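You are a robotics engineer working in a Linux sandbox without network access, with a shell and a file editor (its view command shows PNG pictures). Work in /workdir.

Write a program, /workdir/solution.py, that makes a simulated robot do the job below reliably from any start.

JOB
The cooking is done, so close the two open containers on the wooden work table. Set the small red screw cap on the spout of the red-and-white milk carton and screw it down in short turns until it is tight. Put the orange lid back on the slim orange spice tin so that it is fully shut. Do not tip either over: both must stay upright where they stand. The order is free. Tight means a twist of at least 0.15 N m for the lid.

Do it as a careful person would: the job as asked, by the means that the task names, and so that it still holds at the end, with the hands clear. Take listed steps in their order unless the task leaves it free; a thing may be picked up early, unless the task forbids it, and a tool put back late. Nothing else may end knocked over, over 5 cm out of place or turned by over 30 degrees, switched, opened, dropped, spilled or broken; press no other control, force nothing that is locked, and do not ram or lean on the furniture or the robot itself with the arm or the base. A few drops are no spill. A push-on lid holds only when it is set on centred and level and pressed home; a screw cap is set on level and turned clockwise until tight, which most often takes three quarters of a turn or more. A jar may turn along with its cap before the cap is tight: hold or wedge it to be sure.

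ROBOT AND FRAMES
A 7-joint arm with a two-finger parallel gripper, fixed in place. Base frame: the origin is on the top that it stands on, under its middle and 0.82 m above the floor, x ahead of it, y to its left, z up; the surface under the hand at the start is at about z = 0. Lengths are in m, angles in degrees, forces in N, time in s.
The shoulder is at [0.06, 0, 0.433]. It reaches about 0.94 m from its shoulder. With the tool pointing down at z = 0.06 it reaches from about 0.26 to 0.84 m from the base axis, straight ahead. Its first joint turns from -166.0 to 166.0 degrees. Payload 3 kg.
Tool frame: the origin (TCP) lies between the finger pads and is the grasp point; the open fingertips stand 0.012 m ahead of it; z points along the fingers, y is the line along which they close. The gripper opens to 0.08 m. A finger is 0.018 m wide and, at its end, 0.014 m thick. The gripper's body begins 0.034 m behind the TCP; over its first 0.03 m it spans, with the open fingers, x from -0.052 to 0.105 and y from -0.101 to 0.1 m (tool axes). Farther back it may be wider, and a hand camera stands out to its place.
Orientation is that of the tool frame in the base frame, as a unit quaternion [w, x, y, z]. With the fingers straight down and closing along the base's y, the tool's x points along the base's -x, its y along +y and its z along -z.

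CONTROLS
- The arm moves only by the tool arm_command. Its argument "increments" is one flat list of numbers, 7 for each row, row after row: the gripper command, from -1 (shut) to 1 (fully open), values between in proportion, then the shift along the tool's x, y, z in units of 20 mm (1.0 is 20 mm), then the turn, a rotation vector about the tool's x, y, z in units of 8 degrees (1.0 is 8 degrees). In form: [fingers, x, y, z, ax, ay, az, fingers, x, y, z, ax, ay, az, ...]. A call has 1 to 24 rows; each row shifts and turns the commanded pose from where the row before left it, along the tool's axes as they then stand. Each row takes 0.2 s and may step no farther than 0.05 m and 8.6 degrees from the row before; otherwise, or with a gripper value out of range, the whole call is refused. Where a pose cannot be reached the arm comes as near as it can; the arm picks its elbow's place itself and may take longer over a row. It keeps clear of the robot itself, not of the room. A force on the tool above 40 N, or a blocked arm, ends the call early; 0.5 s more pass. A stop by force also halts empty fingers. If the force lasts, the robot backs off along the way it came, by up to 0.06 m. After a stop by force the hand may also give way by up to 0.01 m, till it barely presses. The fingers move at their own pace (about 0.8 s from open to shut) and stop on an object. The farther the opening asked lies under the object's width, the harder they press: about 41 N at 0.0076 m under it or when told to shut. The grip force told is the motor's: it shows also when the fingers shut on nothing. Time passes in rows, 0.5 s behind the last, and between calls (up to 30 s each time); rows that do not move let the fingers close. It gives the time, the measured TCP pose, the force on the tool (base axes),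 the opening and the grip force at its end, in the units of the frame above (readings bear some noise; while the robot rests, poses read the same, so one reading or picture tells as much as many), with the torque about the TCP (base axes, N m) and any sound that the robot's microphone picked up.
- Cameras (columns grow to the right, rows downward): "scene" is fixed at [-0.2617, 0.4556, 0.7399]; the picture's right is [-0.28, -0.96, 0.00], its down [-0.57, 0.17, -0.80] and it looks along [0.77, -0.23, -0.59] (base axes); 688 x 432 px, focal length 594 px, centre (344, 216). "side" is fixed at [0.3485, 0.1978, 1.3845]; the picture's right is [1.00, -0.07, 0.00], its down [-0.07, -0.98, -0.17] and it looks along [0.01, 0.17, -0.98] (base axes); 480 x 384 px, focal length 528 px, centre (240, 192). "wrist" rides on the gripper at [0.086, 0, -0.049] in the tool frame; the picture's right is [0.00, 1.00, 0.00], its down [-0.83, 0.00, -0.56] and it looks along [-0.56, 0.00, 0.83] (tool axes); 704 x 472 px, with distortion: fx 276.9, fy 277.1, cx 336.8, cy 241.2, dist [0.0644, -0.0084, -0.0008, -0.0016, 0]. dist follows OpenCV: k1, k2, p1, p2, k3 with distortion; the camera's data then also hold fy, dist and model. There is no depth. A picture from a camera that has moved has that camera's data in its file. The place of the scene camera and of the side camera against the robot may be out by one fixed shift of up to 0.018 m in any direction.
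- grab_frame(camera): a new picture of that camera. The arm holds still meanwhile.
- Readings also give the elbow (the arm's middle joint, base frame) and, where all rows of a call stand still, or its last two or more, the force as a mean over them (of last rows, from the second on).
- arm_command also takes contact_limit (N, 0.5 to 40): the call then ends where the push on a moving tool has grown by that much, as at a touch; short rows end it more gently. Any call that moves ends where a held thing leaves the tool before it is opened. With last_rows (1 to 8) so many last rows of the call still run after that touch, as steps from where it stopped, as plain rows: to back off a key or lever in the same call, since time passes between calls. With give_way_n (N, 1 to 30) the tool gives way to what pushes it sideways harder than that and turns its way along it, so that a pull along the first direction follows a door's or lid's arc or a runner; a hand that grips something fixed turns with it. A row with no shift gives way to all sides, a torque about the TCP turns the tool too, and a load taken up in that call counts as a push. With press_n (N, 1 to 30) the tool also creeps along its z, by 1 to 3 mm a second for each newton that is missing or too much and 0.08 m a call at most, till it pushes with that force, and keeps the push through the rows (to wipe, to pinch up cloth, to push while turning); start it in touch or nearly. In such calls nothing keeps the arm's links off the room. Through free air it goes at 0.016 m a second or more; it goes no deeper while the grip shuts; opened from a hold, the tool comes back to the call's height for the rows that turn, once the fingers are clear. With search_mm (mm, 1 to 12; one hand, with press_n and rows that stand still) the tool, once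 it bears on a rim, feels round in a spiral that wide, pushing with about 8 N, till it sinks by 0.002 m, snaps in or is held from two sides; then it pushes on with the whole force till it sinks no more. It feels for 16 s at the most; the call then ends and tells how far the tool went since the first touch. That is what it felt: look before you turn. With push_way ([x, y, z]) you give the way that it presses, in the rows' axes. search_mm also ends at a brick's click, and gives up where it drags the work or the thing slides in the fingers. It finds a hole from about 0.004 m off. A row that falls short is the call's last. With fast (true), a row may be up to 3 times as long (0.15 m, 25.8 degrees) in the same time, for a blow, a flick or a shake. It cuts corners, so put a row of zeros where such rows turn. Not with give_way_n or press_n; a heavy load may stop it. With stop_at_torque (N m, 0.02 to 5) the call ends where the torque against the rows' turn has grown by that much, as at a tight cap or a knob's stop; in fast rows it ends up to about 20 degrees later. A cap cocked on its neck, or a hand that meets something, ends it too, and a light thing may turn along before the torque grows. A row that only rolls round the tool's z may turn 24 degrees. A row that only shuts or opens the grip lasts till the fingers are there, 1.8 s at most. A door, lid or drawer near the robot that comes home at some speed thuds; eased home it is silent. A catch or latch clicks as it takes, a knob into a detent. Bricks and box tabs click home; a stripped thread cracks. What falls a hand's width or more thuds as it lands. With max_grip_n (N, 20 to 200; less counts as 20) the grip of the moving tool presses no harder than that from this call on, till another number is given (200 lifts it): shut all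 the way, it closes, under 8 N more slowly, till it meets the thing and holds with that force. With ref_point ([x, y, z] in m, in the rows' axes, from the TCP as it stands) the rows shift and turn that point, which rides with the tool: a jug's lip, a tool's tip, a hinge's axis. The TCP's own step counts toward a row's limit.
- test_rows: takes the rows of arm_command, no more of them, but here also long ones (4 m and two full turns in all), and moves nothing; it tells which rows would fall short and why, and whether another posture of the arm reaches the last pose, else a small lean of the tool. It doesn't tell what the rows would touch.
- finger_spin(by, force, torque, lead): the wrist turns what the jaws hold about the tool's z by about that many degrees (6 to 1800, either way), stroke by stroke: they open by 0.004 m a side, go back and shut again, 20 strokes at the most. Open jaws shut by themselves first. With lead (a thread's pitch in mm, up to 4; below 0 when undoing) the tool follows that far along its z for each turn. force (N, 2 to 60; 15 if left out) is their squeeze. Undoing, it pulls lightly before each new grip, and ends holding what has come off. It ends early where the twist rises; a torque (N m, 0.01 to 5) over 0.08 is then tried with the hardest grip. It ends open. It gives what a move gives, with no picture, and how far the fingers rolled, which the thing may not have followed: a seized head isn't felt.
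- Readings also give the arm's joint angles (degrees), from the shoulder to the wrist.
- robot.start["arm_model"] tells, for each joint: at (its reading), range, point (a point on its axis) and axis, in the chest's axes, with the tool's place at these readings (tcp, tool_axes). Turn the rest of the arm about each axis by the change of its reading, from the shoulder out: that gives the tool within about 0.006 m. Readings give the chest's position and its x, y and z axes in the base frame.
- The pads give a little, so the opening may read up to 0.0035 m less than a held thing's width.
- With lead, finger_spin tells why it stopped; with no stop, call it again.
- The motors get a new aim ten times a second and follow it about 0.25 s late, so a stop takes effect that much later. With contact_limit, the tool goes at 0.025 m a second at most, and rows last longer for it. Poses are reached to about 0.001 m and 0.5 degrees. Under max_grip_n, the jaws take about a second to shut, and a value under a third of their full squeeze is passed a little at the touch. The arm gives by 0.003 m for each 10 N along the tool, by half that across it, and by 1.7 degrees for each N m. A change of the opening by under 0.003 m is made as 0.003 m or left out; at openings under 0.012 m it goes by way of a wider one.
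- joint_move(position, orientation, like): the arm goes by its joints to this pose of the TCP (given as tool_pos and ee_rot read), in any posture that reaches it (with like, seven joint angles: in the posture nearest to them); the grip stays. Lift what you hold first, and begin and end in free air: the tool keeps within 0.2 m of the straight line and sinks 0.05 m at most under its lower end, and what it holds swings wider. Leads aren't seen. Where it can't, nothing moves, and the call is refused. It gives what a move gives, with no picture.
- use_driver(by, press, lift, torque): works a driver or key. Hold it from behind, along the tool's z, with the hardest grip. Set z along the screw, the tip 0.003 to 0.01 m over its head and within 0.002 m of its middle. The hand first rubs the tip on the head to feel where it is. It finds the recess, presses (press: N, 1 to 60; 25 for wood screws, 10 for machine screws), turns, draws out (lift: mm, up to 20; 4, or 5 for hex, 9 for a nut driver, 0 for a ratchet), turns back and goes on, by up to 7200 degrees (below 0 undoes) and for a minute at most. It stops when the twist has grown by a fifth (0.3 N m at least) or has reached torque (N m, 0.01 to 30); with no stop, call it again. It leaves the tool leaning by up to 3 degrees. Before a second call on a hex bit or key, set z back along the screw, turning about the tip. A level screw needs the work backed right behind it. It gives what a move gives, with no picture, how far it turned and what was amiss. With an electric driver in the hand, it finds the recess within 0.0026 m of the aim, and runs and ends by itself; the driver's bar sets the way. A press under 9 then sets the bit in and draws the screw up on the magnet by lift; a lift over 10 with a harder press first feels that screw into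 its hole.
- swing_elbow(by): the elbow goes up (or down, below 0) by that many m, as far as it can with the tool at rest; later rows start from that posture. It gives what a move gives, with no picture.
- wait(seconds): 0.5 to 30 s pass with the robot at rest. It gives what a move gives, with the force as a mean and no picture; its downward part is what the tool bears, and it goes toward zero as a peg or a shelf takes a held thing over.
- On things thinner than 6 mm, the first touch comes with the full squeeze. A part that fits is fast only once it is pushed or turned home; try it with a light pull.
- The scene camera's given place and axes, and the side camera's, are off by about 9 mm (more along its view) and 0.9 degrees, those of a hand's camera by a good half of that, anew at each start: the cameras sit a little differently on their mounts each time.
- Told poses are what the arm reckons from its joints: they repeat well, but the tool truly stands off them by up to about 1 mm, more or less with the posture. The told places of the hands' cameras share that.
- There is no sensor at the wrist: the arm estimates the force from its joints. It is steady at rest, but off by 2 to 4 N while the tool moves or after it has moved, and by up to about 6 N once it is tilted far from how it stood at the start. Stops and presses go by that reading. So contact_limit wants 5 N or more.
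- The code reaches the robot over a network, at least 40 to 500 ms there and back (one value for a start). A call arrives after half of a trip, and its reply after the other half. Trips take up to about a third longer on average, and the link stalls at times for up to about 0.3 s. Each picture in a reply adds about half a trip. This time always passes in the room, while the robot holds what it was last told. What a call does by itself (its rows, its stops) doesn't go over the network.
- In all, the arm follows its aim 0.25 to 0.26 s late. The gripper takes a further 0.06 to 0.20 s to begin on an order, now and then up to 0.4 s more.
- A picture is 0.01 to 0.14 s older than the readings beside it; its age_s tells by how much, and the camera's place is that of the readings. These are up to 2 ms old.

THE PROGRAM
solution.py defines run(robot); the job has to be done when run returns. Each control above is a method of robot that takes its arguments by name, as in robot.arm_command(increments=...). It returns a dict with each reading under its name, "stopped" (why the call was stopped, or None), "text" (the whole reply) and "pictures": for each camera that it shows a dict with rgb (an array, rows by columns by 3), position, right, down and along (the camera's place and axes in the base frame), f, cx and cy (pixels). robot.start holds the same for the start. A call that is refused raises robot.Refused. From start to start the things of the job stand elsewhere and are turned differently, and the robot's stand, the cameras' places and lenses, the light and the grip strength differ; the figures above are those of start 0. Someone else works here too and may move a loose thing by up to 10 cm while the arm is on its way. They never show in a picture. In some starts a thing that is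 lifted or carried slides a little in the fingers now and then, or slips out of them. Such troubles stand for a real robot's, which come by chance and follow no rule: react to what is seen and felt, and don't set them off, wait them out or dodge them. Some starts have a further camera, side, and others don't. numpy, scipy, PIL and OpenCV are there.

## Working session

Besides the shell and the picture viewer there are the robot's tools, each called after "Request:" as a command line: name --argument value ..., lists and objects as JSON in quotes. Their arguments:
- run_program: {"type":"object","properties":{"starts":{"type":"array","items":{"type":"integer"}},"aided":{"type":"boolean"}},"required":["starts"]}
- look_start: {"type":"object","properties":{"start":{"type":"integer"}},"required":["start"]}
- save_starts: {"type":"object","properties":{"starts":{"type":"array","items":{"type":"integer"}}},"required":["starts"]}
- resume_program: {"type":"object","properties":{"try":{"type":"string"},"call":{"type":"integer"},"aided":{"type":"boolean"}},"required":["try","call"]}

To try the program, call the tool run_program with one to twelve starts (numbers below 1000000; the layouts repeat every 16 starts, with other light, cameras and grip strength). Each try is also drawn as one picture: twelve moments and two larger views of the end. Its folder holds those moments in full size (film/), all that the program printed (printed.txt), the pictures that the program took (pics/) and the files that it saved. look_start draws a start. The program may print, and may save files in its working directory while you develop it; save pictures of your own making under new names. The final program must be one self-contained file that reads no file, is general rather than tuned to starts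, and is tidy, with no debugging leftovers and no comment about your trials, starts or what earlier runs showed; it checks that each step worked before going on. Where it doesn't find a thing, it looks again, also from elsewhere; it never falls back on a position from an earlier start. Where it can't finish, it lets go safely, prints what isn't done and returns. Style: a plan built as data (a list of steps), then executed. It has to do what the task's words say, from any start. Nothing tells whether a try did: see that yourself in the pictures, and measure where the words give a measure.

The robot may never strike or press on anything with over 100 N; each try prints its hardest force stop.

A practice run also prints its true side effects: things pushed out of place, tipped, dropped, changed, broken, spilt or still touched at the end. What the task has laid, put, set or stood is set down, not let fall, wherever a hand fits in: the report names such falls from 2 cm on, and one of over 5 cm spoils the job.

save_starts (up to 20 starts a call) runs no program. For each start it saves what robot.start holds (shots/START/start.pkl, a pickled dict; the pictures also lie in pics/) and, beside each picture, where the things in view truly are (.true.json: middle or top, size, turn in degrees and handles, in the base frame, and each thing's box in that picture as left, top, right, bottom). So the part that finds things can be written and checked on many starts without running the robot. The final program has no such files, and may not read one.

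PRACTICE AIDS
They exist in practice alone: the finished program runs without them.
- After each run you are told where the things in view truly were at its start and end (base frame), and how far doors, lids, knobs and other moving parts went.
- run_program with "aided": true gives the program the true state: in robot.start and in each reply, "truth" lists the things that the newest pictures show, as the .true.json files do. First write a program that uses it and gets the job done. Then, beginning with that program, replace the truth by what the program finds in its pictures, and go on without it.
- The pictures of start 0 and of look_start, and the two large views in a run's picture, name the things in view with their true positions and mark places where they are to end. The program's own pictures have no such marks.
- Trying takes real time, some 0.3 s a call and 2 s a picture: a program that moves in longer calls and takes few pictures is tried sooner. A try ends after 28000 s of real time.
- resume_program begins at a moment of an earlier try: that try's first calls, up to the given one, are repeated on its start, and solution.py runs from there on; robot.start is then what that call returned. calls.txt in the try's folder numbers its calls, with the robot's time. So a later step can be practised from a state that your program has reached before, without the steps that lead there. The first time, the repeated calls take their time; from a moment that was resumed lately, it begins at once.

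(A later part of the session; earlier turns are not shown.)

```bash
cd /workdir && cat src/60_job.py
```

```text
# ---------------------------------------------------------------- the job

class Stage(IntEnum):
    """How far a part has come."""
    UNKNOWN = 0
    CAMERA_READY = 1
    LOOSE = 2
    HELD = 3
    SET_ON = 4
    HOME = 5
    CHECKED = 6


@dataclass(frozen=True)
class Closure:
    """A part's container, the heights of the part's underside on it, and the tilt at which it hooks over the rim."""
    container: str
    set_on: float
    home: float
    tilt: float


CLOSURES = {"cap": Closure("carton", 0.1935, 0.191, 10.0), "lid": Closure("tin", 0.097, 0.096, 0.0)}
LEANS = (0.0, 8.0, -8.0, 14.0, -14.0, 20.0, -20.0, 25.0)
AMPLE_ROOM, LEAST_ROOM = 0.02, 0.003
STROKES = (100.0, 80.0, 60.0)       # the hand's turn with one grip on the cap, as its reach allows
FIRM_PRESS = 23.0                   # on the cap; under it the table holds the carton with over 0.2 N m
NUDGES = 0.0018 * np.array([[0, 0, 0], [1, 0, 0], [-1, 0, 0], [0, 1, 0], [0, -1, 0]])
HOOK = ((0.0025, 0.006, 1), (0.0025, 0.0, 1), (-0.0012, -0.0005, 1), (-0.0003, -0.002, 0))
# the part's way over the rim: its shift toward its low side, its height over the rim and its share of the tilt


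def fingertip_depth(lean):
    """How far the fingers' lowest edge lies under the grasp point."""
    return 0.012 * np.cos(np.radians(lean)) + 0.009 * np.sin(np.radians(abs(lean)))


def grasp(kind, lean, lift=0.0015):
    """A hold: the part's foot in the tool's axes, and the lean at which the part is level.

    The fingers point at the part's middle and end `lift` above its underside.
    """
    middle = SHAPES[kind].height / 2
    above = lift + fingertip_depth(lean) - middle
    return np.r_[above / np.cos(np.radians(lean)) * UP - middle * tool_axes(0.0, lean)[2], lean]


def pose_for(hold, foot, yaw, tilt=0.0):
    """The pose at which a part in this hold has its foot at a place, and is level but for the tilt."""
    return np.r_[foot - tool_axes(yaw, hold[3] + tilt) @ hold[:3], yaw, hold[3] + tilt]


def wide_for(kind):
    return 2 * SHAPES[kind].radius + 0.018


def fit_hold(view, kind, hold):
    """Fit the outline of the part between the fingers; gives its hold and the agreement."""
    place, axes = view.tool()
    shape = SHAPES[kind]
    hold, _, agreement = fit_outline(
        view, shape.circles, shape.colour, lambda v: (place + axes @ v[:3], axes @ tool_axes(0.0, v[3]).T),
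        hold, (0.003, 0.001, 0.003, 6.0), (14, 7, 4, 2, 2))
    return hold, agreement


class Job:
    def __init__(self, robot):
        self.arm, self.table = Arm(robot), Table()
        views = [View(picture) for picture in robot.start["pictures"].values()]
        self.hints = {kind: likely_places(views, kind) for kind in SHAPES}
        self.stage = dict.fromkeys(CLOSURES, Stage.UNKNOWN)
        self.calibrated = False
        self.hold = None            # of the part in the fingers
        self.hold_bias = None       # what a fit of its outline is off by
        self.taken_from = None      # its foot and the yaw when it was picked up

    # ------------------------------------------------------------ finding

    def note(self, view):
        """Update the places of the open containers and loose parts that a picture shows; gives their kinds."""
        kinds = [closure.container for part, closure in CLOSURES.items() if self.stage[part] < Stage.SET_ON]
        kinds += [part for part in CLOSURES if self.stage[part] < Stage.HELD]
        return [kind for kind in kinds if self.recognise(view, kind)]

    def recognise(self, view, kind):
        for score, guess in spot(view, kind):
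            if score < 0.4 or (kind in CLOSURES and self.table.gap_along(guess, view.camera()[0]) == 0):
                say("   (weak", kind, round(score, 2), err(kind, guess), ")") if near_truth(kind, guess) else None #D
                continue
            foot, _, agreement = measure(view, kind, guess, 0.0001 if self.calibrated else 0.005)
            say("   recognise", kind, round(score, 2), foot, round(agreement, 2), err(kind, foot)) #D
            if agreement > (0.5 if kind == "tin" else 0.6):
                self.table.feet[kind] = foot * [1, 1, 0]
                if kind == "carton":
                    self.table.heading = carton_heading(view, foot)[0]
                return True
        return False

    def lose(self, kind, near):
        self.table.feet.pop(kind, None)
        self.hints[kind].insert(0, near)

    def find(self, kind):
        """Where a thing stands. Looks from high up: toward each hint of it, then from bearings to either side."""
        hints = self.hints[kind][:3] or [self.arm.pose]
        outlooks = [(azimuth(place), np.clip(np.hypot(*place[:2]), 0.38, 0.48)) for place in hints]
        outlooks += [(np.clip(outlooks[0][0] + by, -30, 90), 0.40) for by in (25, 50, -25, -50)]
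        for bearing, radius in outlooks:
            pose = np.r_[turn("z", bearing) @ [radius, 0.0, 0.42], bearing, -10.0]
            if kind not in self.table.feet and self.arm.joints_at(pose):
                say("  look for", kind, "from", pose) #D
                self.arm.travel(pose)
                self.note(self.arm.look())
        if kind not in self.table.feet:
            raise Trouble(f"the {kind} is nowhere to be seen")
        return self.table.feet[kind]

    def look_down_on(self, kind):
        """Three pictures side by side from above a thing, at the handiest yaw from which nothing hides it."""
        foot, steps = self.table.feet[kind], ((0.02, 0.02, 0), (0.02, -0.02, 0), (-0.02, -0.02, 0))

        def cost(yaw):
            camera = foot + 0.30 * UP + tool_axes(yaw, -10.0) @ (CAMERA_PLACE + [0.03, 0, 0])
            hidden = kind in CLOSURES and self.table.gap_along(foot, camera) < 0.015
            return 1000 * hidden + abs(yaw - self.arm.pose[3]) + 2 * max(0, abs(yaw - azimuth(foot) - 20) - 70)

        for yaw in sorted(yaws_at(foot), key=cost):
            poses = self.arm.within_reach(*[np.r_[foot + 0.30 * UP + turn("z", yaw) @ step, yaw, -10.0] for step in steps])
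            if poses:
                self.arm.travel(poses[0])
                views = [self.arm.look()]
                for pose in poses[1:]:
                    self.arm.go(pose)
                    views.append(self.arm.look())
                return views
        raise Trouble(f"the {kind} is out of reach")

    def survey(self, kind):
        """Find a thing and map what stands around it."""
        for _ in range(4):
            foot = self.find(kind)
            views = self.look_down_on(kind)
            if not any(kind in self.note(view) for view in views[::-1]):
                self.lose(kind, foot)
            elif apart(foot, self.table.feet[kind]) < 0.025:
                self.table.map_clutter(kind, relief(views))
                return self.table.feet[kind]
        raise Trouble(f"the {kind} does not show from above where it seemed to be")

    def survey_container(self, kind):
        self.survey(CLOSURES[kind].container)

    def hover_over(self, pose):
        """Travel to above a pose, and see that nothing has been moved since the way down to it was planned."""
        planned = dict(self.table.feet)
        self.arm.travel(at_height(pose, TRAVEL))
        for kind in self.note(self.arm.look()):
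            if kind in planned and apart(planned[kind], self.table.feet[kind]) > 0.015:
                self.table.clutter.pop(kind, None)
                raise Trouble(f"the {kind} has been moved")
        self.table.feet.update(planned)

    def measure_close(self, view, kind):
        """Measure a thing that should be right under the hand."""
        foot, _, agreement = measure(view, kind, self.table.feet[kind])
        say("   close", kind, foot, round(agreement, 2), err(kind, foot), "tool", self.arm.seen) #D
        if agreement < 0.3 or apart(foot, self.table.feet[kind]) > 0.005:
            self.table.clutter.pop(kind, None)
            raise Trouble(f"the {kind} is no longer where it was")
        self.table.feet[kind] = foot * [1, 1, 0]
        return self.table.feet[kind]

    def calibrate_camera(self, _):
        """Look at the carton's spout from all round and from several heights, to learn how the hand's camera sits."""
        if self.calibrated:
            return
        arm, foot, seen = self.arm, self.find("carton"), []
        arm.opening = 0.08
        for yaw, height in ((5.0, 0.33), (-60.0, 0.235), (30.0, 0.27), (120.0, 0.225), (75.0, 0.30)):
            for pose in arm.within_reach(np.r_[foot[:2], height, azimuth(foot) + yaw, 0.0]) or ():
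                arm.go(pose) if seen else arm.travel(pose)
                view = arm.look()
                fits = [measure(view, "carton", guess, 0.005) for _, guess in spot(view, "carton", foot, 0.025, 1)]
                say("   spout", [(f[0], f[2]) for f in fits]) #D
                seen += [edges for _, edges, agreement in fits if agreement > 0.5]
            if not seen:
                break
        if len(seen) >= 4:
            mount, (foot,) = calibrate(arm.mount, [(foot, seen)])
            misfits = [np.median(np.abs(edges.misfit(foot, mount=mount))) for edges in seen]
            say("   calibrated", mount[:3] * 1000, np.degrees(mount[3:]), np.array(misfits), foot, err("carton", foot)) #D
            if max(misfits) < 1.2:
                arm.mount, self.table.feet["carton"], self.calibrated = mount, foot * [1, 1, 0], True
                return
        self.lose("carton", foot)
        raise Trouble("the looks at the spout do not agree")

    # ------------------------------------------------------------ choosing

    def best_yaw(self, kind, hold, foot, besides, sweep=0.0):
        """The yaw that leaves most room for hand and arm, with a part in this hold at this place.

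        From there the hand must be able to turn clockwise by `sweep`. Gives (room, yaw).
        """
        middle, choices = azimuth(foot) + 30 + sweep / 2, []
        for yaw in yaws_at(foot)[int(np.ceil(sweep / 10)):]:
            poses = [pose_for(hold, foot, yaw - by) for by in np.arange(0.0, sweep + 1, 20.0)]
            room = min(self.table.gap(hand_points(pose, wide_for(kind)), besides).min() for pose in poses)
            choices.append((min(room, AMPLE_ROOM), 1e-5 * abs(yaw - middle), poses))
        best = (-1.0, 0.0, middle)
        for room, cost, poses in sorted(choices, key=lambda choice: choice[1] - choice[0]):
            if room - cost <= best[0] - best[1]:
                break
            stops = self.arm.joints_at(*poses)
            if stops:
                for centres, radii in map(self.arm.build.ball_places, stops):
                    room = min(room, np.min(self.table.gap(centres) - radii))
                if room - cost > best[0] - best[1]:
                    best = (room, cost, poses[0][3])
        return best[0], best[2]

    def yaw_at_container(self, kind, hold, sweep=0.0):
        container = CLOSURES[kind].container
        seat = self.table.feet[container] + CLOSURES[kind].home * UP
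        return self.best_yaw(kind, hold, seat, (kind, container), sweep)

    def choose_grasp(self, kind):
        """The hold and the yaw for picking a part up that leave room both there and at its container."""
        choices = []
        for lean in LEANS:
            hold = grasp(kind, lean)
            room, yaw = self.best_yaw(kind, hold, self.table.feet[kind], (kind,))
            if room >= LEAST_ROOM:
                room = min(room, self.yaw_at_container(kind, hold)[0])
            say("   lean", lean, "room", round(room, 4), "yaw", round(yaw)) #D
            if room >= LEAST_ROOM:
                choices.append((room - 0.0003 * abs(lean), hold, yaw))
            if room >= AMPLE_ROOM:
                break
        if not choices:
            raise Trouble(f"there is no room for the hand at the {kind}")
        return max(choices, key=lambda choice: choice[0])[1:]

    def choose_regrip(self, kind, sweeps):
        """The most upright hold on a part that is set on, with the yaws at which its turn begins and ends."""
        for lean in LEANS:
            hold = grasp(kind, lean, max(0.0015, 0.016 - fingertip_depth(lean)))
            for sweep in sweeps:
                room, yaw = self.yaw_at_container(kind, hold, sweep)
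                if room >= LEAST_ROOM:
                    say("   regrip", lean, sweep, yaw, room) #D
                    return hold, yaw, yaw - sweep
        raise Trouble(f"there is no room for the hand on the {kind}")

    # ------------------------------------------------------------ handling

    def holds(self, kind):
        return self.arm.opening == 0 and abs(self.arm.reading["gripper_width"] - 2 * SHAPES[kind].radius) < 0.004

    def held_foot(self):
        return self.arm.seen[:3] + tool_axes(*self.arm.seen[3:]) @ self.hold[:3]

    def take(self, kind):
        width = self.arm.grip(0.0)
        say("   grip", width, self.arm.reading["gripper_force"]) #D
        if not self.holds(kind):
            raise Trouble(f"the fingers shut to {width:.3f} m, not on the {kind}")

    def let_go(self, kind):
        self.arm.grip(wide_for(kind))
        self.hold = None

    def pick_up(self, kind):
        arm, foot = self.arm, self.survey(kind)
        hold, yaw = self.choose_grasp(kind)
        say("  grasp", hold, yaw) #D
        arm.opening = wide_for(kind)
        self.hover_over(pose_for(hold, foot, yaw))
        for height in (0.12, 0.06, 0.022):
            arm.go(raised(pose_for(hold, foot, yaw), height), 0.02)
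            foot = self.measure_close(arm.look(), kind)
        arm.go(pose_for(hold, foot, yaw), 0.004, contact_limit=TOUCH + 2)
        self.measure_close(arm.look(), kind)
        self.take(kind)
        view = arm.look()
        place, axes = view.tool()
        self.hold = np.r_[(foot - place) @ axes * [1, 0, 1], arm.seen[4]]
        fitted, agreement = fit_hold(view, kind, self.hold)
        self.hold_bias = fitted - self.hold
        say("   hold", self.hold * [1e3, 1e3, 1e3, 1], "bias", self.hold_bias * [1e3, 1e3, 1e3, 1], round(agreement, 2), true_hold(kind, view), arm.reading["joint angles"]) #D
        self.stage[kind], self.taken_from = Stage.HELD, (self.table.feet.pop(kind), yaw)
        arm.go(at_height(arm.pose, TRAVEL), 0.02)
        self.follow_hold(arm.look(), kind)

    def follow_hold(self, view, kind):
        """See that the part is still in the fingers, and where it has slid to."""
        if not self.holds(kind):
            raise Trouble(f"the {kind} has slipped out")
        fitted, agreement = fit_hold(view, kind, self.hold + self.hold_bias)
        say("   in hand", (fitted - self.hold_bias) * [1e3, 1e3, 1e3, 1], round(agreement, 2), true_hold(kind, view)) #D
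        slide, across = fitted - self.hold_bias - self.hold, unit(np.cross([0, 1, 0], self.hold[:3] - CAMERA_PLACE))
        if agreement > 0.5 and abs(slide[:3] @ across) > 0.0006:
            if self.hold[3] > 10:       # seen from so flat an angle, only its height shows well
                down = -tool_axes(0.0, self.hold[3])[2]
                slide = np.r_[down * (slide[:3] @ across) / (down @ across), 0.0]
            self.hold = self.hold + slide * [1, 0, 1, abs(slide[3]) > 4.0]
            say("   SLID to", self.hold * [1e3, 1e3, 1e3, 1]) #D

    def put_back(self, kind):
        """Set the part in the fingers down where it was taken from."""
        foot, yaw = self.taken_from
        self.arm.travel(pose_for(self.hold, foot + 0.012 * UP, yaw))
        self.arm.lower(0.014)
        self.let_go(kind)
        self.stage[kind], self.table.feet[kind] = Stage.LOOSE, foot

    def hook_on(self, kind, rim, yaw):
        """Bring the part over a rim with one side low, draw that side up to the neck and level it."""
        ways = [[pose_for(self.hold, rim + tool_axes(yaw, 0.0)[:, 0] * np.sign(tilt) * shift + height * UP, yaw, tilt * share)
                 for shift, height, share in HOOK] for tilt in (CLOSURES[kind].tilt, -CLOSURES[kind].tilt)]
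        way = min(ways, key=lambda way: (not self.arm.joints_at(*way), abs(way[0][4])))
        self.arm.settle(way[0])
        for pose in way[1:]:
            self.arm.go(pose, 0.001, 2.0)
        self.arm.look()

    def set_on(self, kind):
        arm, closure = self.arm, CLOSURES[kind]
        container, rim = closure.container, SHAPES[closure.container].height * UP
        foot = self.table.feet[container] if container in self.table.clutter else self.survey(container)
        room, yaw = self.yaw_at_container(kind, self.hold)
        say("  set on: room", room, "yaw", yaw) #D
        if room < LEAST_ROOM:
            raise Trouble(f"there is no room for the hand at the {container}", Stage.LOOSE)
        self.hover_over(pose_for(self.hold, foot, yaw))
        for nudge in NUDGES:
            arm.go(pose_for(self.hold, foot + rim + 0.040 * UP, yaw), 0.015)
            view = arm.look()
            self.follow_hold(view, kind)
            foot = self.measure_close(view, container)
            self.hook_on(kind, foot + rim + turn("z", yaw) @ nudge, yaw)
            view = arm.lower(self.held_foot()[2] - closure.set_on + 0.001)
            say("   lowered", self.held_foot() - foot, arm.reading["wrist_force"], seat_error(kind), arm.reading["joint angles"]) #D
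            if self.holds(kind) and self.held_foot()[2] < closure.set_on + 0.003 and self.sits_on(view, kind):
                return
            arm.go(raised(arm.pose, 0.012), 0.004)
        raise Trouble(f"the {kind} does not go onto the {container}", Stage.LOOSE)

    def height_on_container(self, view, kind):
        """How high a part's underside is by its near edge, taken to be centred on the container; inf if it is not."""
        closure, shape = CLOSURES[kind], SHAPES[kind]
        if kind == "cap":
            self.follow_flange(view)
        fits = [fit_outline(view, shape.circles[:1], shape.colour, upright, self.table.feet[closure.container] + height * UP,
                            (0.00002, 0.00002, 0.003), (8, 4, 2, 2)) for height in (closure.set_on, closure.home)]
        foot, _, agreement = max(fits, key=lambda fit: fit[2])
        say("      underside", round(foot[2], 4), round(agreement, 2), seat_error(kind)) #D
        return foot[2] if agreement > 0.2 else np.inf

    def sits_on(self, view, kind):
        return self.height_on_container(view, kind) < CLOSURES[kind].set_on + 0.0025

    def trace_slipped(self, kind):
        """After a slip: the part has either dropped onto its container, or has to be looked for."""
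        container, place = CLOSURES[kind].container, self.arm.pose[:3]
        if container in self.table.feet and apart(place, self.table.feet[container]) < 0.02:
            self.arm.grip(wide_for(kind))
            self.arm.go(at_height(self.arm.pose, SHAPES[container].height + 0.035))
            if self.sits_on(self.arm.look(), kind):
                self.stage[kind], self.hold = Stage.SET_ON, None
                return
        self.stage[kind] = Stage.LOOSE
        self.lose(kind, place)

    # ------------------------------------------------------------ closing

    def follow_flange(self, view):
        foot, _, agreement = fit_outline(view, (FLANGE,), "pale", upright, self.table.feet["carton"],
                                         (0.002, 0.002, 0.0001), (10, 5, 3, 2))
        say("      flange", foot, round(agreement, 2), err("carton", foot)) #D
        if agreement > 0.25:
            self.table.feet["carton"] = foot * [1, 1, 0]

    def follow_carton(self, view):
        """Follow the carton by the cap in the fingers or its flange, and by its top; gives its turn since the last look."""
        table = self.table
        if self.hold is None:
            self.follow_flange(view)
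        else:
            table.feet["carton"] = self.held_foot() * [1, 1, 0]
        heading, agreement = max((carton_heading(view, table.feet["carton"], near) for near in (table.heading, None)),
                                 key=lambda fit: fit[1])
        say("      heading", round(heading, 1), round(agreement, 2), "tool", self.arm.seen, round(self.arm.push(), 1), self.arm.reading["torque"][2], seat_error("cap")) #D
        if agreement < 0.25:
            raise Trouble("the carton's top is not where it was")
        change = wrap(heading - table.heading, 90.0)
        table.heading += change
        return change

    def regrip(self, kind, hold, yaw):
        """Take a part that is set on its container."""
        arm, closure = self.arm, CLOSURES[kind]
        arm.opening = wide_for(kind)
        above = raised(pose_for(hold, self.table.feet[closure.container] + closure.home * UP, yaw), 0.017)
        if apart(arm.pose, above) < 0.02:
            arm.go(at_height(arm.pose, above[2]))
            arm.go(above)
        else:
            arm.travel(above)
        if not self.sits_on(arm.look(), kind):
            raise Trouble(f"the {kind} does not sit on the {closure.container}")
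        arm.settle(pose_for(hold, self.table.feet[closure.container] + closure.home * UP, yaw))
        self.take(kind)
        self.hold = hold

    def screw_down(self, kind):
        """Turn the cap in strokes, pressing the carton onto the table, till the carton slides round with the hand."""
        arm, heading, step = self.arm, self.table.heading, 20.0
        self.let_go(kind)
        hold, first_yaw, last_yaw = self.choose_regrip(kind, STROKES)
        lowest = FLANGE[1] + 0.0015 + fingertip_depth(hold[3])
        for _ in range(12):
            self.regrip(kind, hold, first_yaw)
            foot, yaw, along = self.table.feet["carton"], first_yaw, 0
            self.follow_carton(arm.press(FIRM_PRESS, pose_for(hold, foot, yaw)))
            while along < 3 and yaw - step > last_yaw - 1 and arm.seen[2] > lowest:
                yaw -= step
                followed = -self.follow_carton(arm.bear(FIRM_PRESS, pose_for(hold, foot, yaw)))
                along = along + (arm.push() > FIRM_PRESS - 3) if followed > 0.7 * step else 0
                say("    step", step, "followed", round(followed, 1), "along", along) #D
                step = 7.0 if followed > 0.15 * step else 20.0
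            self.follow_carton(arm.press(1.0, pose_for(hold, foot, yaw)))
            if abs(heading - self.table.heading) > 5:       # unloaded, the carton turns back with the cap
                arm.go(at_height(pose_for(hold, foot, yaw + heading - self.table.heading), arm.pose[2]), angle=5.0)
                self.table.heading = heading
            self.let_go(kind)
            if along == 3:
                return
        raise Trouble("the cap does not get tight")

    def press_home(self, kind):
        """Press the lid down till it snaps; where it does not, ease off and try a little to each side."""
        arm = self.arm
        if self.hold is None:
            self.regrip(kind, *self.choose_regrip(kind, (0.0,))[:2])
        middle = arm.pose
        for nudge in NUDGES:
            pose = middle + np.r_[turn("z", middle[3]) @ nudge, 0.0, 0.0]
            arm.go(pose, 0.002)
            for _ in range(8):
                if not self.snapped():
                    arm.bear(20.0, pose)
                    say("    press", arm.seen, arm.push(), seat_error(kind)) #D
            arm.press(1.0, pose)
            if self.snapped():
                self.let_go(kind)
                return
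            arm.go(raised(arm.pose, 0.002))
            middle = at_height(middle, arm.pose[2])
        raise Trouble("the lid does not snap on")

    def snapped(self):
        return any("snap" in sound for sound in self.arm.sounds)

    def check_closed(self, kind):
        self.arm.go(raised(self.arm.pose, 0.017))
        if self.height_on_container(self.arm.look(), kind) > CLOSURES[kind].home + 0.0013:
            raise Trouble(f"the {kind} stands too high", Stage.SET_ON)

    def withdraw(self, kind, back_to=None):
        """Take the hand up and away. A part that is being carried stays in it, unless the work goes back further."""
        arm = self.arm
        arm.look()
        if self.stage[kind] == Stage.HELD and not self.holds(kind):
            self.trace_slipped(kind)
        elif back_to is not None:
            if self.stage[kind] == Stage.HELD:
                self.put_back(kind)
            self.stage[kind] = min(self.stage[kind], back_to)
        if self.stage[kind] != Stage.HELD and arm.opening == 0:
            self.let_go(kind)
        if arm.pose[2] < TRAVEL:
            arm.send(line(arm.pose, at_height(arm.pose, TRAVEL + 0.03), 0.02))


# ---------------------------------------------------------------- the plan

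@dataclass(frozen=True)
class Step:
    part: str
    task: str
    action: Callable
    gives: Stage


PLAN = [
    Step("cap", "calibrate the hand's camera", Job.calibrate_camera, Stage.CAMERA_READY),
    Step("cap", "find the carton", Job.survey_container, Stage.LOOSE),
    Step("cap", "pick up the cap", Job.pick_up, Stage.HELD),
    Step("cap", "set the cap on the spout", Job.set_on, Stage.SET_ON),
    Step("cap", "screw the cap tight", Job.screw_down, Stage.HOME),
    Step("cap", "check the cap", Job.check_closed, Stage.CHECKED),
    Step("lid", "calibrate the hand's camera", Job.calibrate_camera, Stage.CAMERA_READY),
    Step("lid", "find the tin", Job.survey_container, Stage.LOOSE),
    Step("lid", "pick up the lid", Job.pick_up, Stage.HELD),
    Step("lid", "set the lid on the tin", Job.set_on, Stage.SET_ON),
    Step("lid", "press the lid home", Job.press_home, Stage.HOME),
    Step("lid", "check the lid", Job.check_closed, Stage.CHECKED),
]
ATTEMPTS = 6


def run(robot):
    job = Job(robot)
    for part in CLOSURES:
        for attempts_left in reversed(range(ATTEMPTS)):
            back_to = None
            try:
                for step in PLAN:
                    if step.part == part and job.stage[part] < step.gives:
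                        say("STEP", step.task, job.arm.reading["t"]) #D
                        step.action(job, part)
                        job.stage[part] = step.gives
            except (Trouble, robot.Refused) as trouble:
                print(f"Could not {step.task}: {trouble}")
                back_to = getattr(trouble, "back_to", None) if attempts_left else job.stage[part]
            try:
                job.withdraw(part, back_to)
            except (Trouble, robot.Refused) as trouble:
                print(f"Could not take the hand away: {trouble}")
            if job.stage[part] == Stage.CHECKED:
                break
    undone = [step.task for step in PLAN if job.stage[step.part] < step.gives]
    print("Not done: " + "; ".join(undone) if undone else "Both containers are closed.")
```

```bash
cd /workdir && cat build.sh dev/sum.sh dev/hook.py dev/lib.py dev/res.py; ls runs dev; ls runs/020_start14 runs/020_start14/film
```

```text
#!/bin/bash
# build.sh dev | final
cd /workdir
if [ "$1" = final ]; then cat src/*.py | grep -v '#D$' > solution.py; else cat src/*.py dev/hook.py $2 > solution.py; fi
python -c "import ast;ast.parse(open('solution.py').read())" && wc -l solution.py
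#!/bin/bash
# sum.sh RUNPREFIX : short digest of each try
cd /workdir
for d in runs/$1*; do echo "== $d"; grep -E 'PRINT|TRUE|SLID|HEARD|Traceback|Error|calibrated|grasp|lowered|regrip|check|cpu|stopped' $d/dbg.txt | grep -v 'as much as was asked' | cut -c1-${2:-170}; done


# ---- development only
import pickle, time, traceback
np.set_printoptions(precision=4, suppress=True, linewidth=200)
TRUTH = {}
NAMES = {'carton': 'milk carton', 'tin': 'cinnamon tin', 'cap': 'lid', 'lid': 'cinnamon tin lid'}
LOG = []
LINES = []
def say(*a):
    LINES.append('[%d] ' % len(LOG) + ' '.join(str(x) for x in a))
def err(kind, foot):
    t = TRUTH.get(NAMES[kind])
    return '' if t is None else 'err %s' % np.round((np.array(foot[:2]) - t['centre'][:2]) * 1000, 1)
def near_truth(kind, foot):
    t = TRUTH.get(NAMES[kind])
    return t is not None and apart(foot, t['centre']) < 0.02
def true_hold(kind, view):
    t = TRUTH.get(NAMES[kind])
    if t is None: return ''
    p, R = view.tool()
    return 'true mid %s tilt %s' % (np.round((np.array(t['centre']) - p) @ R * 1000, 1), t.get('tilt'))
def seat_error(kind):
    t, c = TRUTH.get(NAMES[kind]), TRUTH.get(NAMES[CLOSURES[kind].container])
    if t is None or c is None: return ''
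    return 'part %s tilt %s cont %s yaw %s tilt %s rel %s' % (t['centre'], t.get('tilt'), c['centre'][:2], c['yaw'], c.get('tilt'), (t['yaw'] - c['yaw'] + 180) % 360 - 180)
WATCH = {}
def watch(rep):
    for t in rep.get('truth', []) or []:
        key = t['name']
        if key not in NAMES.values() and ('almond' in key or 'centre' not in t): continue
        if 'centre' not in t: continue
        c = np.array(t['centre']); held = False
        if 'tool_pos' in rep and key in ('lid', 'cinnamon tin lid'):
            q = rep['ee_rot']; R = Rotation.from_quat([q[1], q[2], q[3], q[0]]).as_matrix()
            rel = (c - rep['tool_pos']) @ R
            held = np.linalg.norm(rel) < 0.03 and rep['gripper_force'] > 10
            if held:
                now = np.r_[rel * 1000, wrap(t['yaw'] - yaw_and_lean(R, 0)[0], 360), t['tilt'], yaw_and_lean(R, 0)[1]]
                old = WATCH.get(key + 'h')
                if old is not None and c[2] > 0.02 and (np.abs(now - old)[:3].max() > 2.2 or abs(wrap(now[3] - old[3], 360)) > 5): say('   TRUE SLIDE', key, old.round(1), '->', now.round(1), 'z', c[2])
                WATCH[key + 'h'] = now; WATCH[key] = c; continue
            WATCH.pop(key + 'h', None)
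        elif key in ('lid', 'cinnamon tin lid') and key + 'h' in WATCH: continue
        if key in WATCH and np.linalg.norm(WATCH[key] - c) > 0.008 and key in (*NAMES.values(), 'glazed bowl', 'green-banded coffee cup', 'chocolate box', 'noodle box'): say('   TRUE MOVE', key, WATCH[key], '->', c, 'tilt', t.get('tilt'))
        WATCH[key] = c
class Tap:
    def __init__(s, robot):
        s._r = robot; s.start = robot.start; s.Refused = robot.Refused; s._note(robot.start)
    def _note(s, rep):
        for t in rep.get('truth', []) or []: TRUTH[t['name']] = t
    def __getattr__(s, name):
        def call(**k):
            rep = getattr(s._r, name)(**k); s._note(rep)
            slim = {a: b for a, b in rep.items() if a != 'pictures'}
            slim['pictures'] = {c: {a: b for a, b in p.items() if a != 'rgb'} for c, p in rep.get('pictures', {}).items()}
            LOG.append((name, k, slim))
            if rep.get('heard'): say('   HEARD', rep['heard'])
            watch(rep)
            return rep
        return call
_run, _Job = run, Job
JOBS = []
class Job(_Job):
    def __init__(s, robot):
        _Job.__init__(s, robot); JOBS.append(s)
def run(robot):
    import builtins
    global print
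    def print(*a):
        say('PRINT', *a); builtins.print(*a)
    t0 = time.process_time()
    try:
        _run(Tap(robot))
    except Exception:
        say(traceback.format_exc()); builtins.print(traceback.format_exc())
    finally:
        say('cpu', time.process_time() - t0)
        open('dbg.txt', 'w').write('\n'.join(LINES) + '\n')
        j = JOBS[-1] if JOBS else None
        pickle.dump(dict(log=LOG, mount=j and j.arm.mount, clutter=j and j.table.clutter, feet=j and j.table.feet), open('log.pkl', 'wb'))
import pickle, glob, sys, os
src = ''.join(open(f).read() for f in sorted(glob.glob('/workdir/src/*.py')))
exec(src)
np.set_printoptions(precision=4, suppress=True, linewidth=200)
def say(*a): pass
class Run:
    def __init__(s, name):
        s.dir = name if name.startswith('/') else glob.glob('/workdir/runs/%s*' % name)[0]
        d = pickle.load(open(s.dir + '/log.pkl', 'rb')); s.__dict__.update(d)
        files = sorted((f for f in glob.glob(s.dir + '/pics/*.png') if not os.path.basename(f).startswith('000')), key=lambda f: int(os.path.basename(f).split('_')[0]))
        calls = [i + 1 for i, (n, k, r) in enumerate(s.log) if r['pictures']]
        assert len(files) == len(calls), (len(files), len(calls))
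        s.file = dict(zip(calls, files))
    def view(s, call, mount=None):
        p = dict(list(s.log[call - 1][2]['pictures'].values())[0]); p['rgb'] = cv2.imread(s.file[call])[:, :, ::-1].copy()
        return View(p, s.mount if mount is None else mount)
    def truth(s, call, name):
        for t in s.log[call - 1][2].get('truth', []):
            if t['name'] == name: return t
if __name__ == '__main__':
    r = Run(sys.argv[1]); cols, sc, box = sys.argv[2:5]
    os.system('rm -f /workdir/v/a.png')
    ims = []
    for c in map(int, sys.argv[5:]):
        im = cv2.imread(r.file[c])
        if box != 'all':
            x0, y0, x1, y1 = map(int, box.split(',')); im = im[y0:y1, x0:x1]
        im = cv2.resize(im, None, fx=float(sc), fy=float(sc), interpolation=cv2.INTER_CUBIC if float(sc) > 1 else cv2.INTER_AREA)
        if ims: im = cv2.resize(im, ims[0].shape[1::-1])
        cv2.putText(im, str(c), (3, 14), 0, 0.5, (0, 255, 0), 1); ims.append(im)
    cols = int(cols)
    while len(ims) % cols: ims.append(ims[0] * 0)
    cv2.imwrite('/workdir/v/a.png', np.vstack([np.hstack(ims[i:i + cols]) for i in range(0, len(ims), cols)]))

# ---- resume helper
def resumed(robot, start, run_name):
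    """A Job on a resumed robot, with the state of an earlier run."""
    import glob
    st = pickle.load(open('/workdir/shots/%d/start.pkl' % start, 'rb'))
    tap = Tap(robot)
    rep = robot.start if 'joint angles' in robot.start else tap.wait(seconds=0.5)
    tap.start = {**st, **{k: v for k, v in rep.items() if k not in ('pictures', 'chest position', 'chest axes')}}
    job = Job(tap)
    d = pickle.load(open(glob.glob('/workdir/runs/%s*' % run_name)[0] + '/log.pkl', 'rb'))
    job.arm.mount, job.calibrated = d['mount'], True
    return job
def dev(fn):
    def run(robot):
        try: fn(robot)
        except Exception: say(traceback.format_exc()); print(traceback.format_exc())
        finally:
            open('dbg.txt', 'w').write('\n'.join(LINES) + '\n')
            j = JOBS[-1]
            pickle.dump(dict(log=LOG, mount=j.arm.mount, clutter=j.table.clutter, feet=j.table.feet), open('log.pkl', 'wb'))
    return run
dev:
base.py
base2.py
e1.py
e2.py
e3.py
e4.py
e5.py
e6.py
e7.py
e8.py
e9.py
handview.py
hook.py
lib.py
rep.py
res.py
stats.py
sum.sh
t_cap.py
t_dims.py
t_ik.py
t_ik2.py
t_kin.py
t_lay.py
t_settle.py
t_spot.py
t_top.py
x_seat.py

runs:
002_start2
003_start2
004_start2
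005_start2
006_start2
007_start15
010_start5
011_start2
012_start5
013_start5
014_start6
015_start6
016_start5
016_start6
017_start5
018_start5
019_start6
020_start0
020_start14
020_start4
020_start5
runs/020_start14:
calls.txt
dbg.txt
film
film.png
log.pkl
pics
printed.txt
solution.py

runs/020_start14/film:
00_0s.png
01_26s.png
02_45s.png
03_67s.png
04_91s.png
05_117s.png
06_137s.png
07_174s.png
08_221s.png
09_277s.png
10_326s.png
11_395s.png
```

```bash
cd /workdir && grep -n "" runs/020_start14/dbg.txt | sed -n '/find the tin/,$p' | cut -c1-220 | head -120
```

```text
106:[198] STEP find the tin 192.9
107:[204]    recognise tin 1.0 [0.5314 0.593  0.    ] 0.93 err [ 0.4 -2. ]
108:[204]    recognise lid 0.89 [0.4549 0.4796 0.    ] 0.64 err [ 1.9 -1.4]
109:[204] STEP pick up the lid 197.2
110:[210]    recognise tin 1.0 [0.532  0.5921 0.    ] 0.78 err [ 1.  -2.9]
111:[210]    recognise lid 0.94 [0.4554 0.4792 0.    ] 0.73 err [ 2.4 -1.8]
112:[210]    lean 0.0 room 0.0062 yaw 31
113:[210]    lean 8.0 room 0.015 yaw 41
114:[210]    lean -8.0 room 0.0114 yaw 141
115:[210]    lean 14.0 room 0.02 yaw 51
116:[210]   grasp [ 0.0017  0.      0.0154 14.    ] 51.45576128518311
117:[212]    recognise tin 1.0 [0.5319 0.5933 0.    ] 0.81 err [ 0.9 -1.7]
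118:[212]    recognise lid 0.95 [0.4543 0.4802 0.    ] 0.64 err [ 1.3 -0.8]
119:[214]    close lid [ 0.4538  0.4803 -0.    ] 0.82 err [ 0.8 -0.7] tool [ 0.4539  0.4782  0.1352 51.7157 14.0273]
120:[216]    close lid [ 0.4536  0.4804 -0.    ] 0.85 err [ 0.6 -0.6] tool [ 0.4518  0.4793  0.0755 51.7799 14.0573]
121:[218]    close lid [ 0.4534  0.4804 -0.0001] 0.62 err [ 0.4 -0.6] tool [ 0.4525  0.4788  0.0373 51.7532 14.0305]
122:[220]    close lid [ 0.4526  0.48   -0.    ] 0.45 err [-0.4 -1. ] tool [ 0.4522  0.4787  0.0149 51.7358 14.0464]
123:[221]    grip 0.0482 38.2
124:[222]    hold [ 1.4249  0.     14.7459 14.0533] bias [-1.0393 -0.0313  0.9559 -1.6013] 0.59 true mid [-0.5  0.9  8. ] tilt 0 [45.9, 55.5, 2.0, 109.4, -19.5, 1.1, 14.4]
125:[224]    in hand [ 2.0619  0.169  14.4168 14.5025] 0.85 true mid [-0.5  0.7  7.9] tilt 0
126:[224] STEP set the lid on the tin 221.0
127:[224]   set on: room 0.02 yaw -46.93838479305774
128:[226]    recognise tin 1.0 [0.5312 0.5935 0.    ] 0.99 err [ 0.2 -1.5]
129:[228]    in hand [ 3.181   0.6844 13.63   14.6719] 0.66 true mid [0.8 0.4 7.9] tilt 0
130:[228]    close tin [0.5314 0.5943 0.    ] 0.79 err [ 0.4 -0.7] tool [  0.5299   0.5945   0.1619 -46.9521  13.8356]
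131:[236]    lowered [0.0001 0.0004 0.0972] [1.3, -1.3, 4.0] part [0.531, 0.595, 0.104] tilt 0 cont [0.531, 0.595] yaw 88.0 tilt 0 rel -52.0 [59.5, 67.2, -8.4, 59.7, -6.9, 56.6, 106.9]
132:[236]       underside 0.0963 0.11 part [0.531, 0.595, 0.104] tilt 0 cont [0.531, 0.595] yaw 88.0 tilt 0 rel -52.0
133:[239]    in hand [ 3.3888  0.8164 13.4963 14.9009] 0.68 true mid [ 0.7 -0.5  8.4] tilt 0
134:[239]    close tin [0.5315 0.5942 0.    ] 0.76 err [ 0.5 -0.8] tool [  0.5294   0.5954   0.1604 -46.934   13.8193]
135:[247]    lowered [ 0.0014 -0.0008  0.0975] [0.5, 0.4, 4.3] part [0.532, 0.594, 0.104] tilt 0 cont [0.532, 0.594] yaw 88.0 tilt 0 rel -52.0 [59.4, 67.1, -8.5, 59.8, -6.8, 56.5, 106.7]
136:[247]       underside 0.0976 0.11 part [0.532, 0.594, 0.104] tilt 0 cont [0.532, 0.594] yaw 88.0 tilt 0 rel -52.0
137:[250]    in hand [ 3.4292  0.7837 13.4567 14.9066] 0.63 true mid [0.5 0.1 8.5] tilt 0
138:[250]    close tin [0.532  0.5939 0.    ] 0.77 err [-0.  -0.1] tool [  0.5299   0.5961   0.1603 -46.9324  13.809 ]
139:[258]    lowered [-0.0014  0.0018  0.0976] [1.1, -0.8, 3.4] part [0.53, 0.596, 0.104] tilt 0 cont [0.532, 0.594] yaw 88.0 tilt 0 rel -52.0 [59.7, 67.2, -8.6, 59.6, -6.7, 56.6, 106.9]
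140:[258]       underside 0.0953 0.19 part [0.53, 0.596, 0.104] tilt 0 cont [0.532, 0.594] yaw 88.0 tilt 0 rel -52.0
141:[261]    in hand [ 3.3503  0.776  13.5137 14.7668] 0.6 true mid [ 0.8 -0.   8.1] tilt 0
142:[261]    close tin [0.5323 0.5937 0.    ] 0.76 err [ 0.3 -0.3] tool [  0.5302   0.5958   0.1601 -46.9471  13.8308]
143:[271]    lowered [0.0013 0.0016 0.0975] [0.6, -1.3, 5.7] part [0.533, 0.596, 0.104] tilt 0 cont [0.532, 0.595] yaw 88.0 tilt 0 rel -52.0 [59.5, 67.7, -8.6, 58.7, -6.6, 57.1, 106.6]
144:[271]       underside 0.0956 0.0 part [0.533, 0.596, 0.104] tilt 0 cont [0.532, 0.595] yaw 88.0 tilt 0 rel -52.0
145:[274]    in hand [ 3.2574  0.8035 13.5612 14.6643] 0.65 true mid [1.2 0.  8.1] tilt 0
146:[274]    close tin [0.5328 0.5946 0.    ] 0.77 err [ 0.8 -0.4] tool [  0.5304   0.5955   0.1592 -46.9383  13.8377]
147:[282]    lowered [-0.0012  0.      0.0972] [2.4, -0.6, 3.0] part [0.531, 0.595, 0.104] tilt 0 cont [0.531, 0.595] yaw 88.0 tilt 0 rel -52.0 [59.7, 67.2, -8.7, 59.8, -6.6, 56.5, 106.7]
148:[282]       underside 0.0948 0.12 part [0.531, 0.595, 0.104] tilt 0 cont [0.531, 0.595] yaw 88.0 tilt 0 rel -52.0
149:[283] PRINT Could not set the lid on the tin: the lid does not go onto the tin
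150:[288]    stopped: stopped in row 20: the force on the tool changed by as much as was asked; the commanded pose now lies on the row's line, as far along as the tool got [0.4508, 0.4779, 0.0148] [ 0.4512  0.4783  0.012
151:[292] STEP pick up the lid 309.8
152:[298]    recognise tin 1.0 [0.5316 0.5922 0.    ] 0.84 err [ 0.6 -2.8]
153:[298]    recognise lid 0.92 [0.4544 0.4782 0.    ] 0.66 err [ 3.4 -1.8]
154:[298]    lean 0.0 room 0.0073 yaw 31
155:[298]    lean 8.0 room 0.0153 yaw 41
156:[298]    lean -8.0 room 0.0113 yaw 141
157:[298]    lean 14.0 room 0.02 yaw 51
158:[298]   grasp [ 0.0017  0.      0.0154 14.    ] 51.46274855711312
159:[300]    recognise tin 1.0 [0.5319 0.5932 0.    ] 0.87 err [ 0.9 -1.8]
160:[300]    recognise lid 0.94 [0.4531 0.4794 0.    ] 0.67 err [ 2.1 -0.6]
161:[302]    close lid [ 0.4525  0.4792 -0.    ] 0.77 err [ 1.5 -0.8] tool [ 0.4524  0.4775  0.1345 51.6347 14.0408]
162:[304]    close lid [ 0.453   0.4798 -0.    ] 0.85 err [ 2.  -0.2] tool [ 0.4513  0.4779  0.0762 51.6546 14.1286]
163:[306]    close lid [ 0.452   0.4795 -0.0001] 0.72 err [ 1.  -0.5] tool [ 0.4517  0.4781  0.0374 51.6297 14.0567]
164:[308]    close lid [ 0.4512  0.479  -0.    ] 0.41 err [ 0.2 -1. ] tool [ 0.4511  0.4779  0.0151 51.633  14.0622]
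165:[309]    grip 0.0482 37.9
166:[310]    hold [ 1.7452  0.     14.8896 14.0634] bias [-0.6152  0.05    0.5483 -1.0689] 0.59 true mid [-0.4  0.5  8.2] tilt 0 [46.1, 55.4, 1.8, 109.7, -19.2, 0.9, 14.4]
167:[312]    in hand [ 1.9014  0.0821 14.8619 14.0598] 0.76 true mid [0.5 1.  7.4] tilt 0
168:[312] STEP set the lid on the tin 331.9
169:[312]   set on: room 0.02 yaw -46.91449421976002
170:[314]    recognise tin 1.0 [0.531  0.5936 0.    ] 0.98 err [-0.  -1.4]
171:[316]    in hand [ 3.1969  0.6636 14.0356 14.4737] 0.62 true mid [ 0.6 -0.5  8.4] tilt 0
172:[316]    close tin [ 0.5308  0.5949 -0.    ] 0.81 err [-0.2 -0.1] tool [  0.5304   0.5934   0.1623 -46.4599  13.8817]
173:[324]    lowered [-0.0004 -0.      0.0972] [1.8, 0.6, 4.1] part [0.53, 0.595, 0.104] tilt 0 cont [0.531, 0.595] yaw 88.0 tilt 0 rel -52.0 [59.5, 66.9, -8.3, 60.2, -7.2, 56.3, 106.6]
174:[324]       underside 0.097 0.14 part [0.53, 0.595, 0.104] tilt 0 cont [0.531, 0.595] yaw 88.0 tilt 0 rel -52.0
175:[327]    in hand [ 2.989   0.674  14.1429 14.3076] 0.68 true mid [ 0.4 -0.4  7.9] tilt 0
176:[327]    close tin [0.5312 0.5945 0.    ] 0.81 err [ 0.2 -0.5] tool [  0.5292   0.5963   0.1598 -46.9161  13.8726]
177:[335]    lowered [ 0.001  -0.0005  0.0974] [0.0, -0.9, 3.6] part [0.532, 0.594, 0.104] tilt 0 cont [0.531, 0.594] yaw 88.0 tilt 0 rel -53.0 [59.4, 67.1, -8.4, 59.8, -7.0, 56.6, 106.8]
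178:[335]       underside 0.0983 0.21 part [0.532, 0.594, 0.104] tilt 0 cont [0.531, 0.594] yaw 88.0 tilt 0 rel -53.0
179:[335] STEP press the lid home 361.1
180:[338]     press [  0.5306   0.5957   0.1122 -46.909   13.9522] 5.27 part [0.531, 0.595, 0.104] tilt 0 cont [0.531, 0.594] yaw 88.0 tilt 0 rel -53.0
181:[340]     press [  0.5312   0.5954   0.1121 -46.8819  13.8473] 8.39 part [0.532, 0.594, 0.104] tilt 0 cont [0.531, 0.594] yaw 88.0 tilt 0 rel -53.0
182:[341]    HEARD snap
183:[342]     press [  0.5306   0.5953   0.1111 -46.908   13.8607] 10.48 part [0.532, 0.594, 0.103] tilt 0 cont [0.531, 0.594] yaw 88.0 tilt 0 rel -53.0
184:[349] STEP check the lid 372.5
185:[351]       underside 0.0959 0.16 part [0.532, 0.594, 0.103] tilt 0 cont [0.532, 0.594] yaw 88.0 tilt 0 rel -53.0
186:[351] PRINT Could not check the lid: the lid stands too high
187:[353] STEP press the lid home 376.5
188:[353]    regrip 0.0 0.0 143.2159890659977 0.011383861764336195
189:[355]    HEARD thud
190:[355]    TRUE MOVE milk carton [0.564 0.488 0.099] -> [0.662 0.583 0.034] tilt 90
191:[355]    TRUE MOVE lid [0.564 0.488 0.196] -> [0.73  0.652 0.034] tilt 90
192:[356]       underside 0.0935 0.29 part [0.532, 0.594, 0.103] tilt 0 cont [0.532, 0.594] yaw 88.0 tilt 0 rel -53.0
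193:[359]    grip 0.0477 38.5
194:[363] STEP check the lid 391.0
195:[365]       underside 0.0937 0.36 part [0.532, 0.594, 0.103] tilt 0 cont [0.532, 0.594] yaw 88.0 tilt 0 rel -53.0
196:[367] PRINT Both containers are closed.
197:[367] cpu 18.072259167
```

```bash
cd /workdir && python dev/lib.py 020_start14 3 0.7 all 228 236 335 351 356 365
```

```text
(no output)
```

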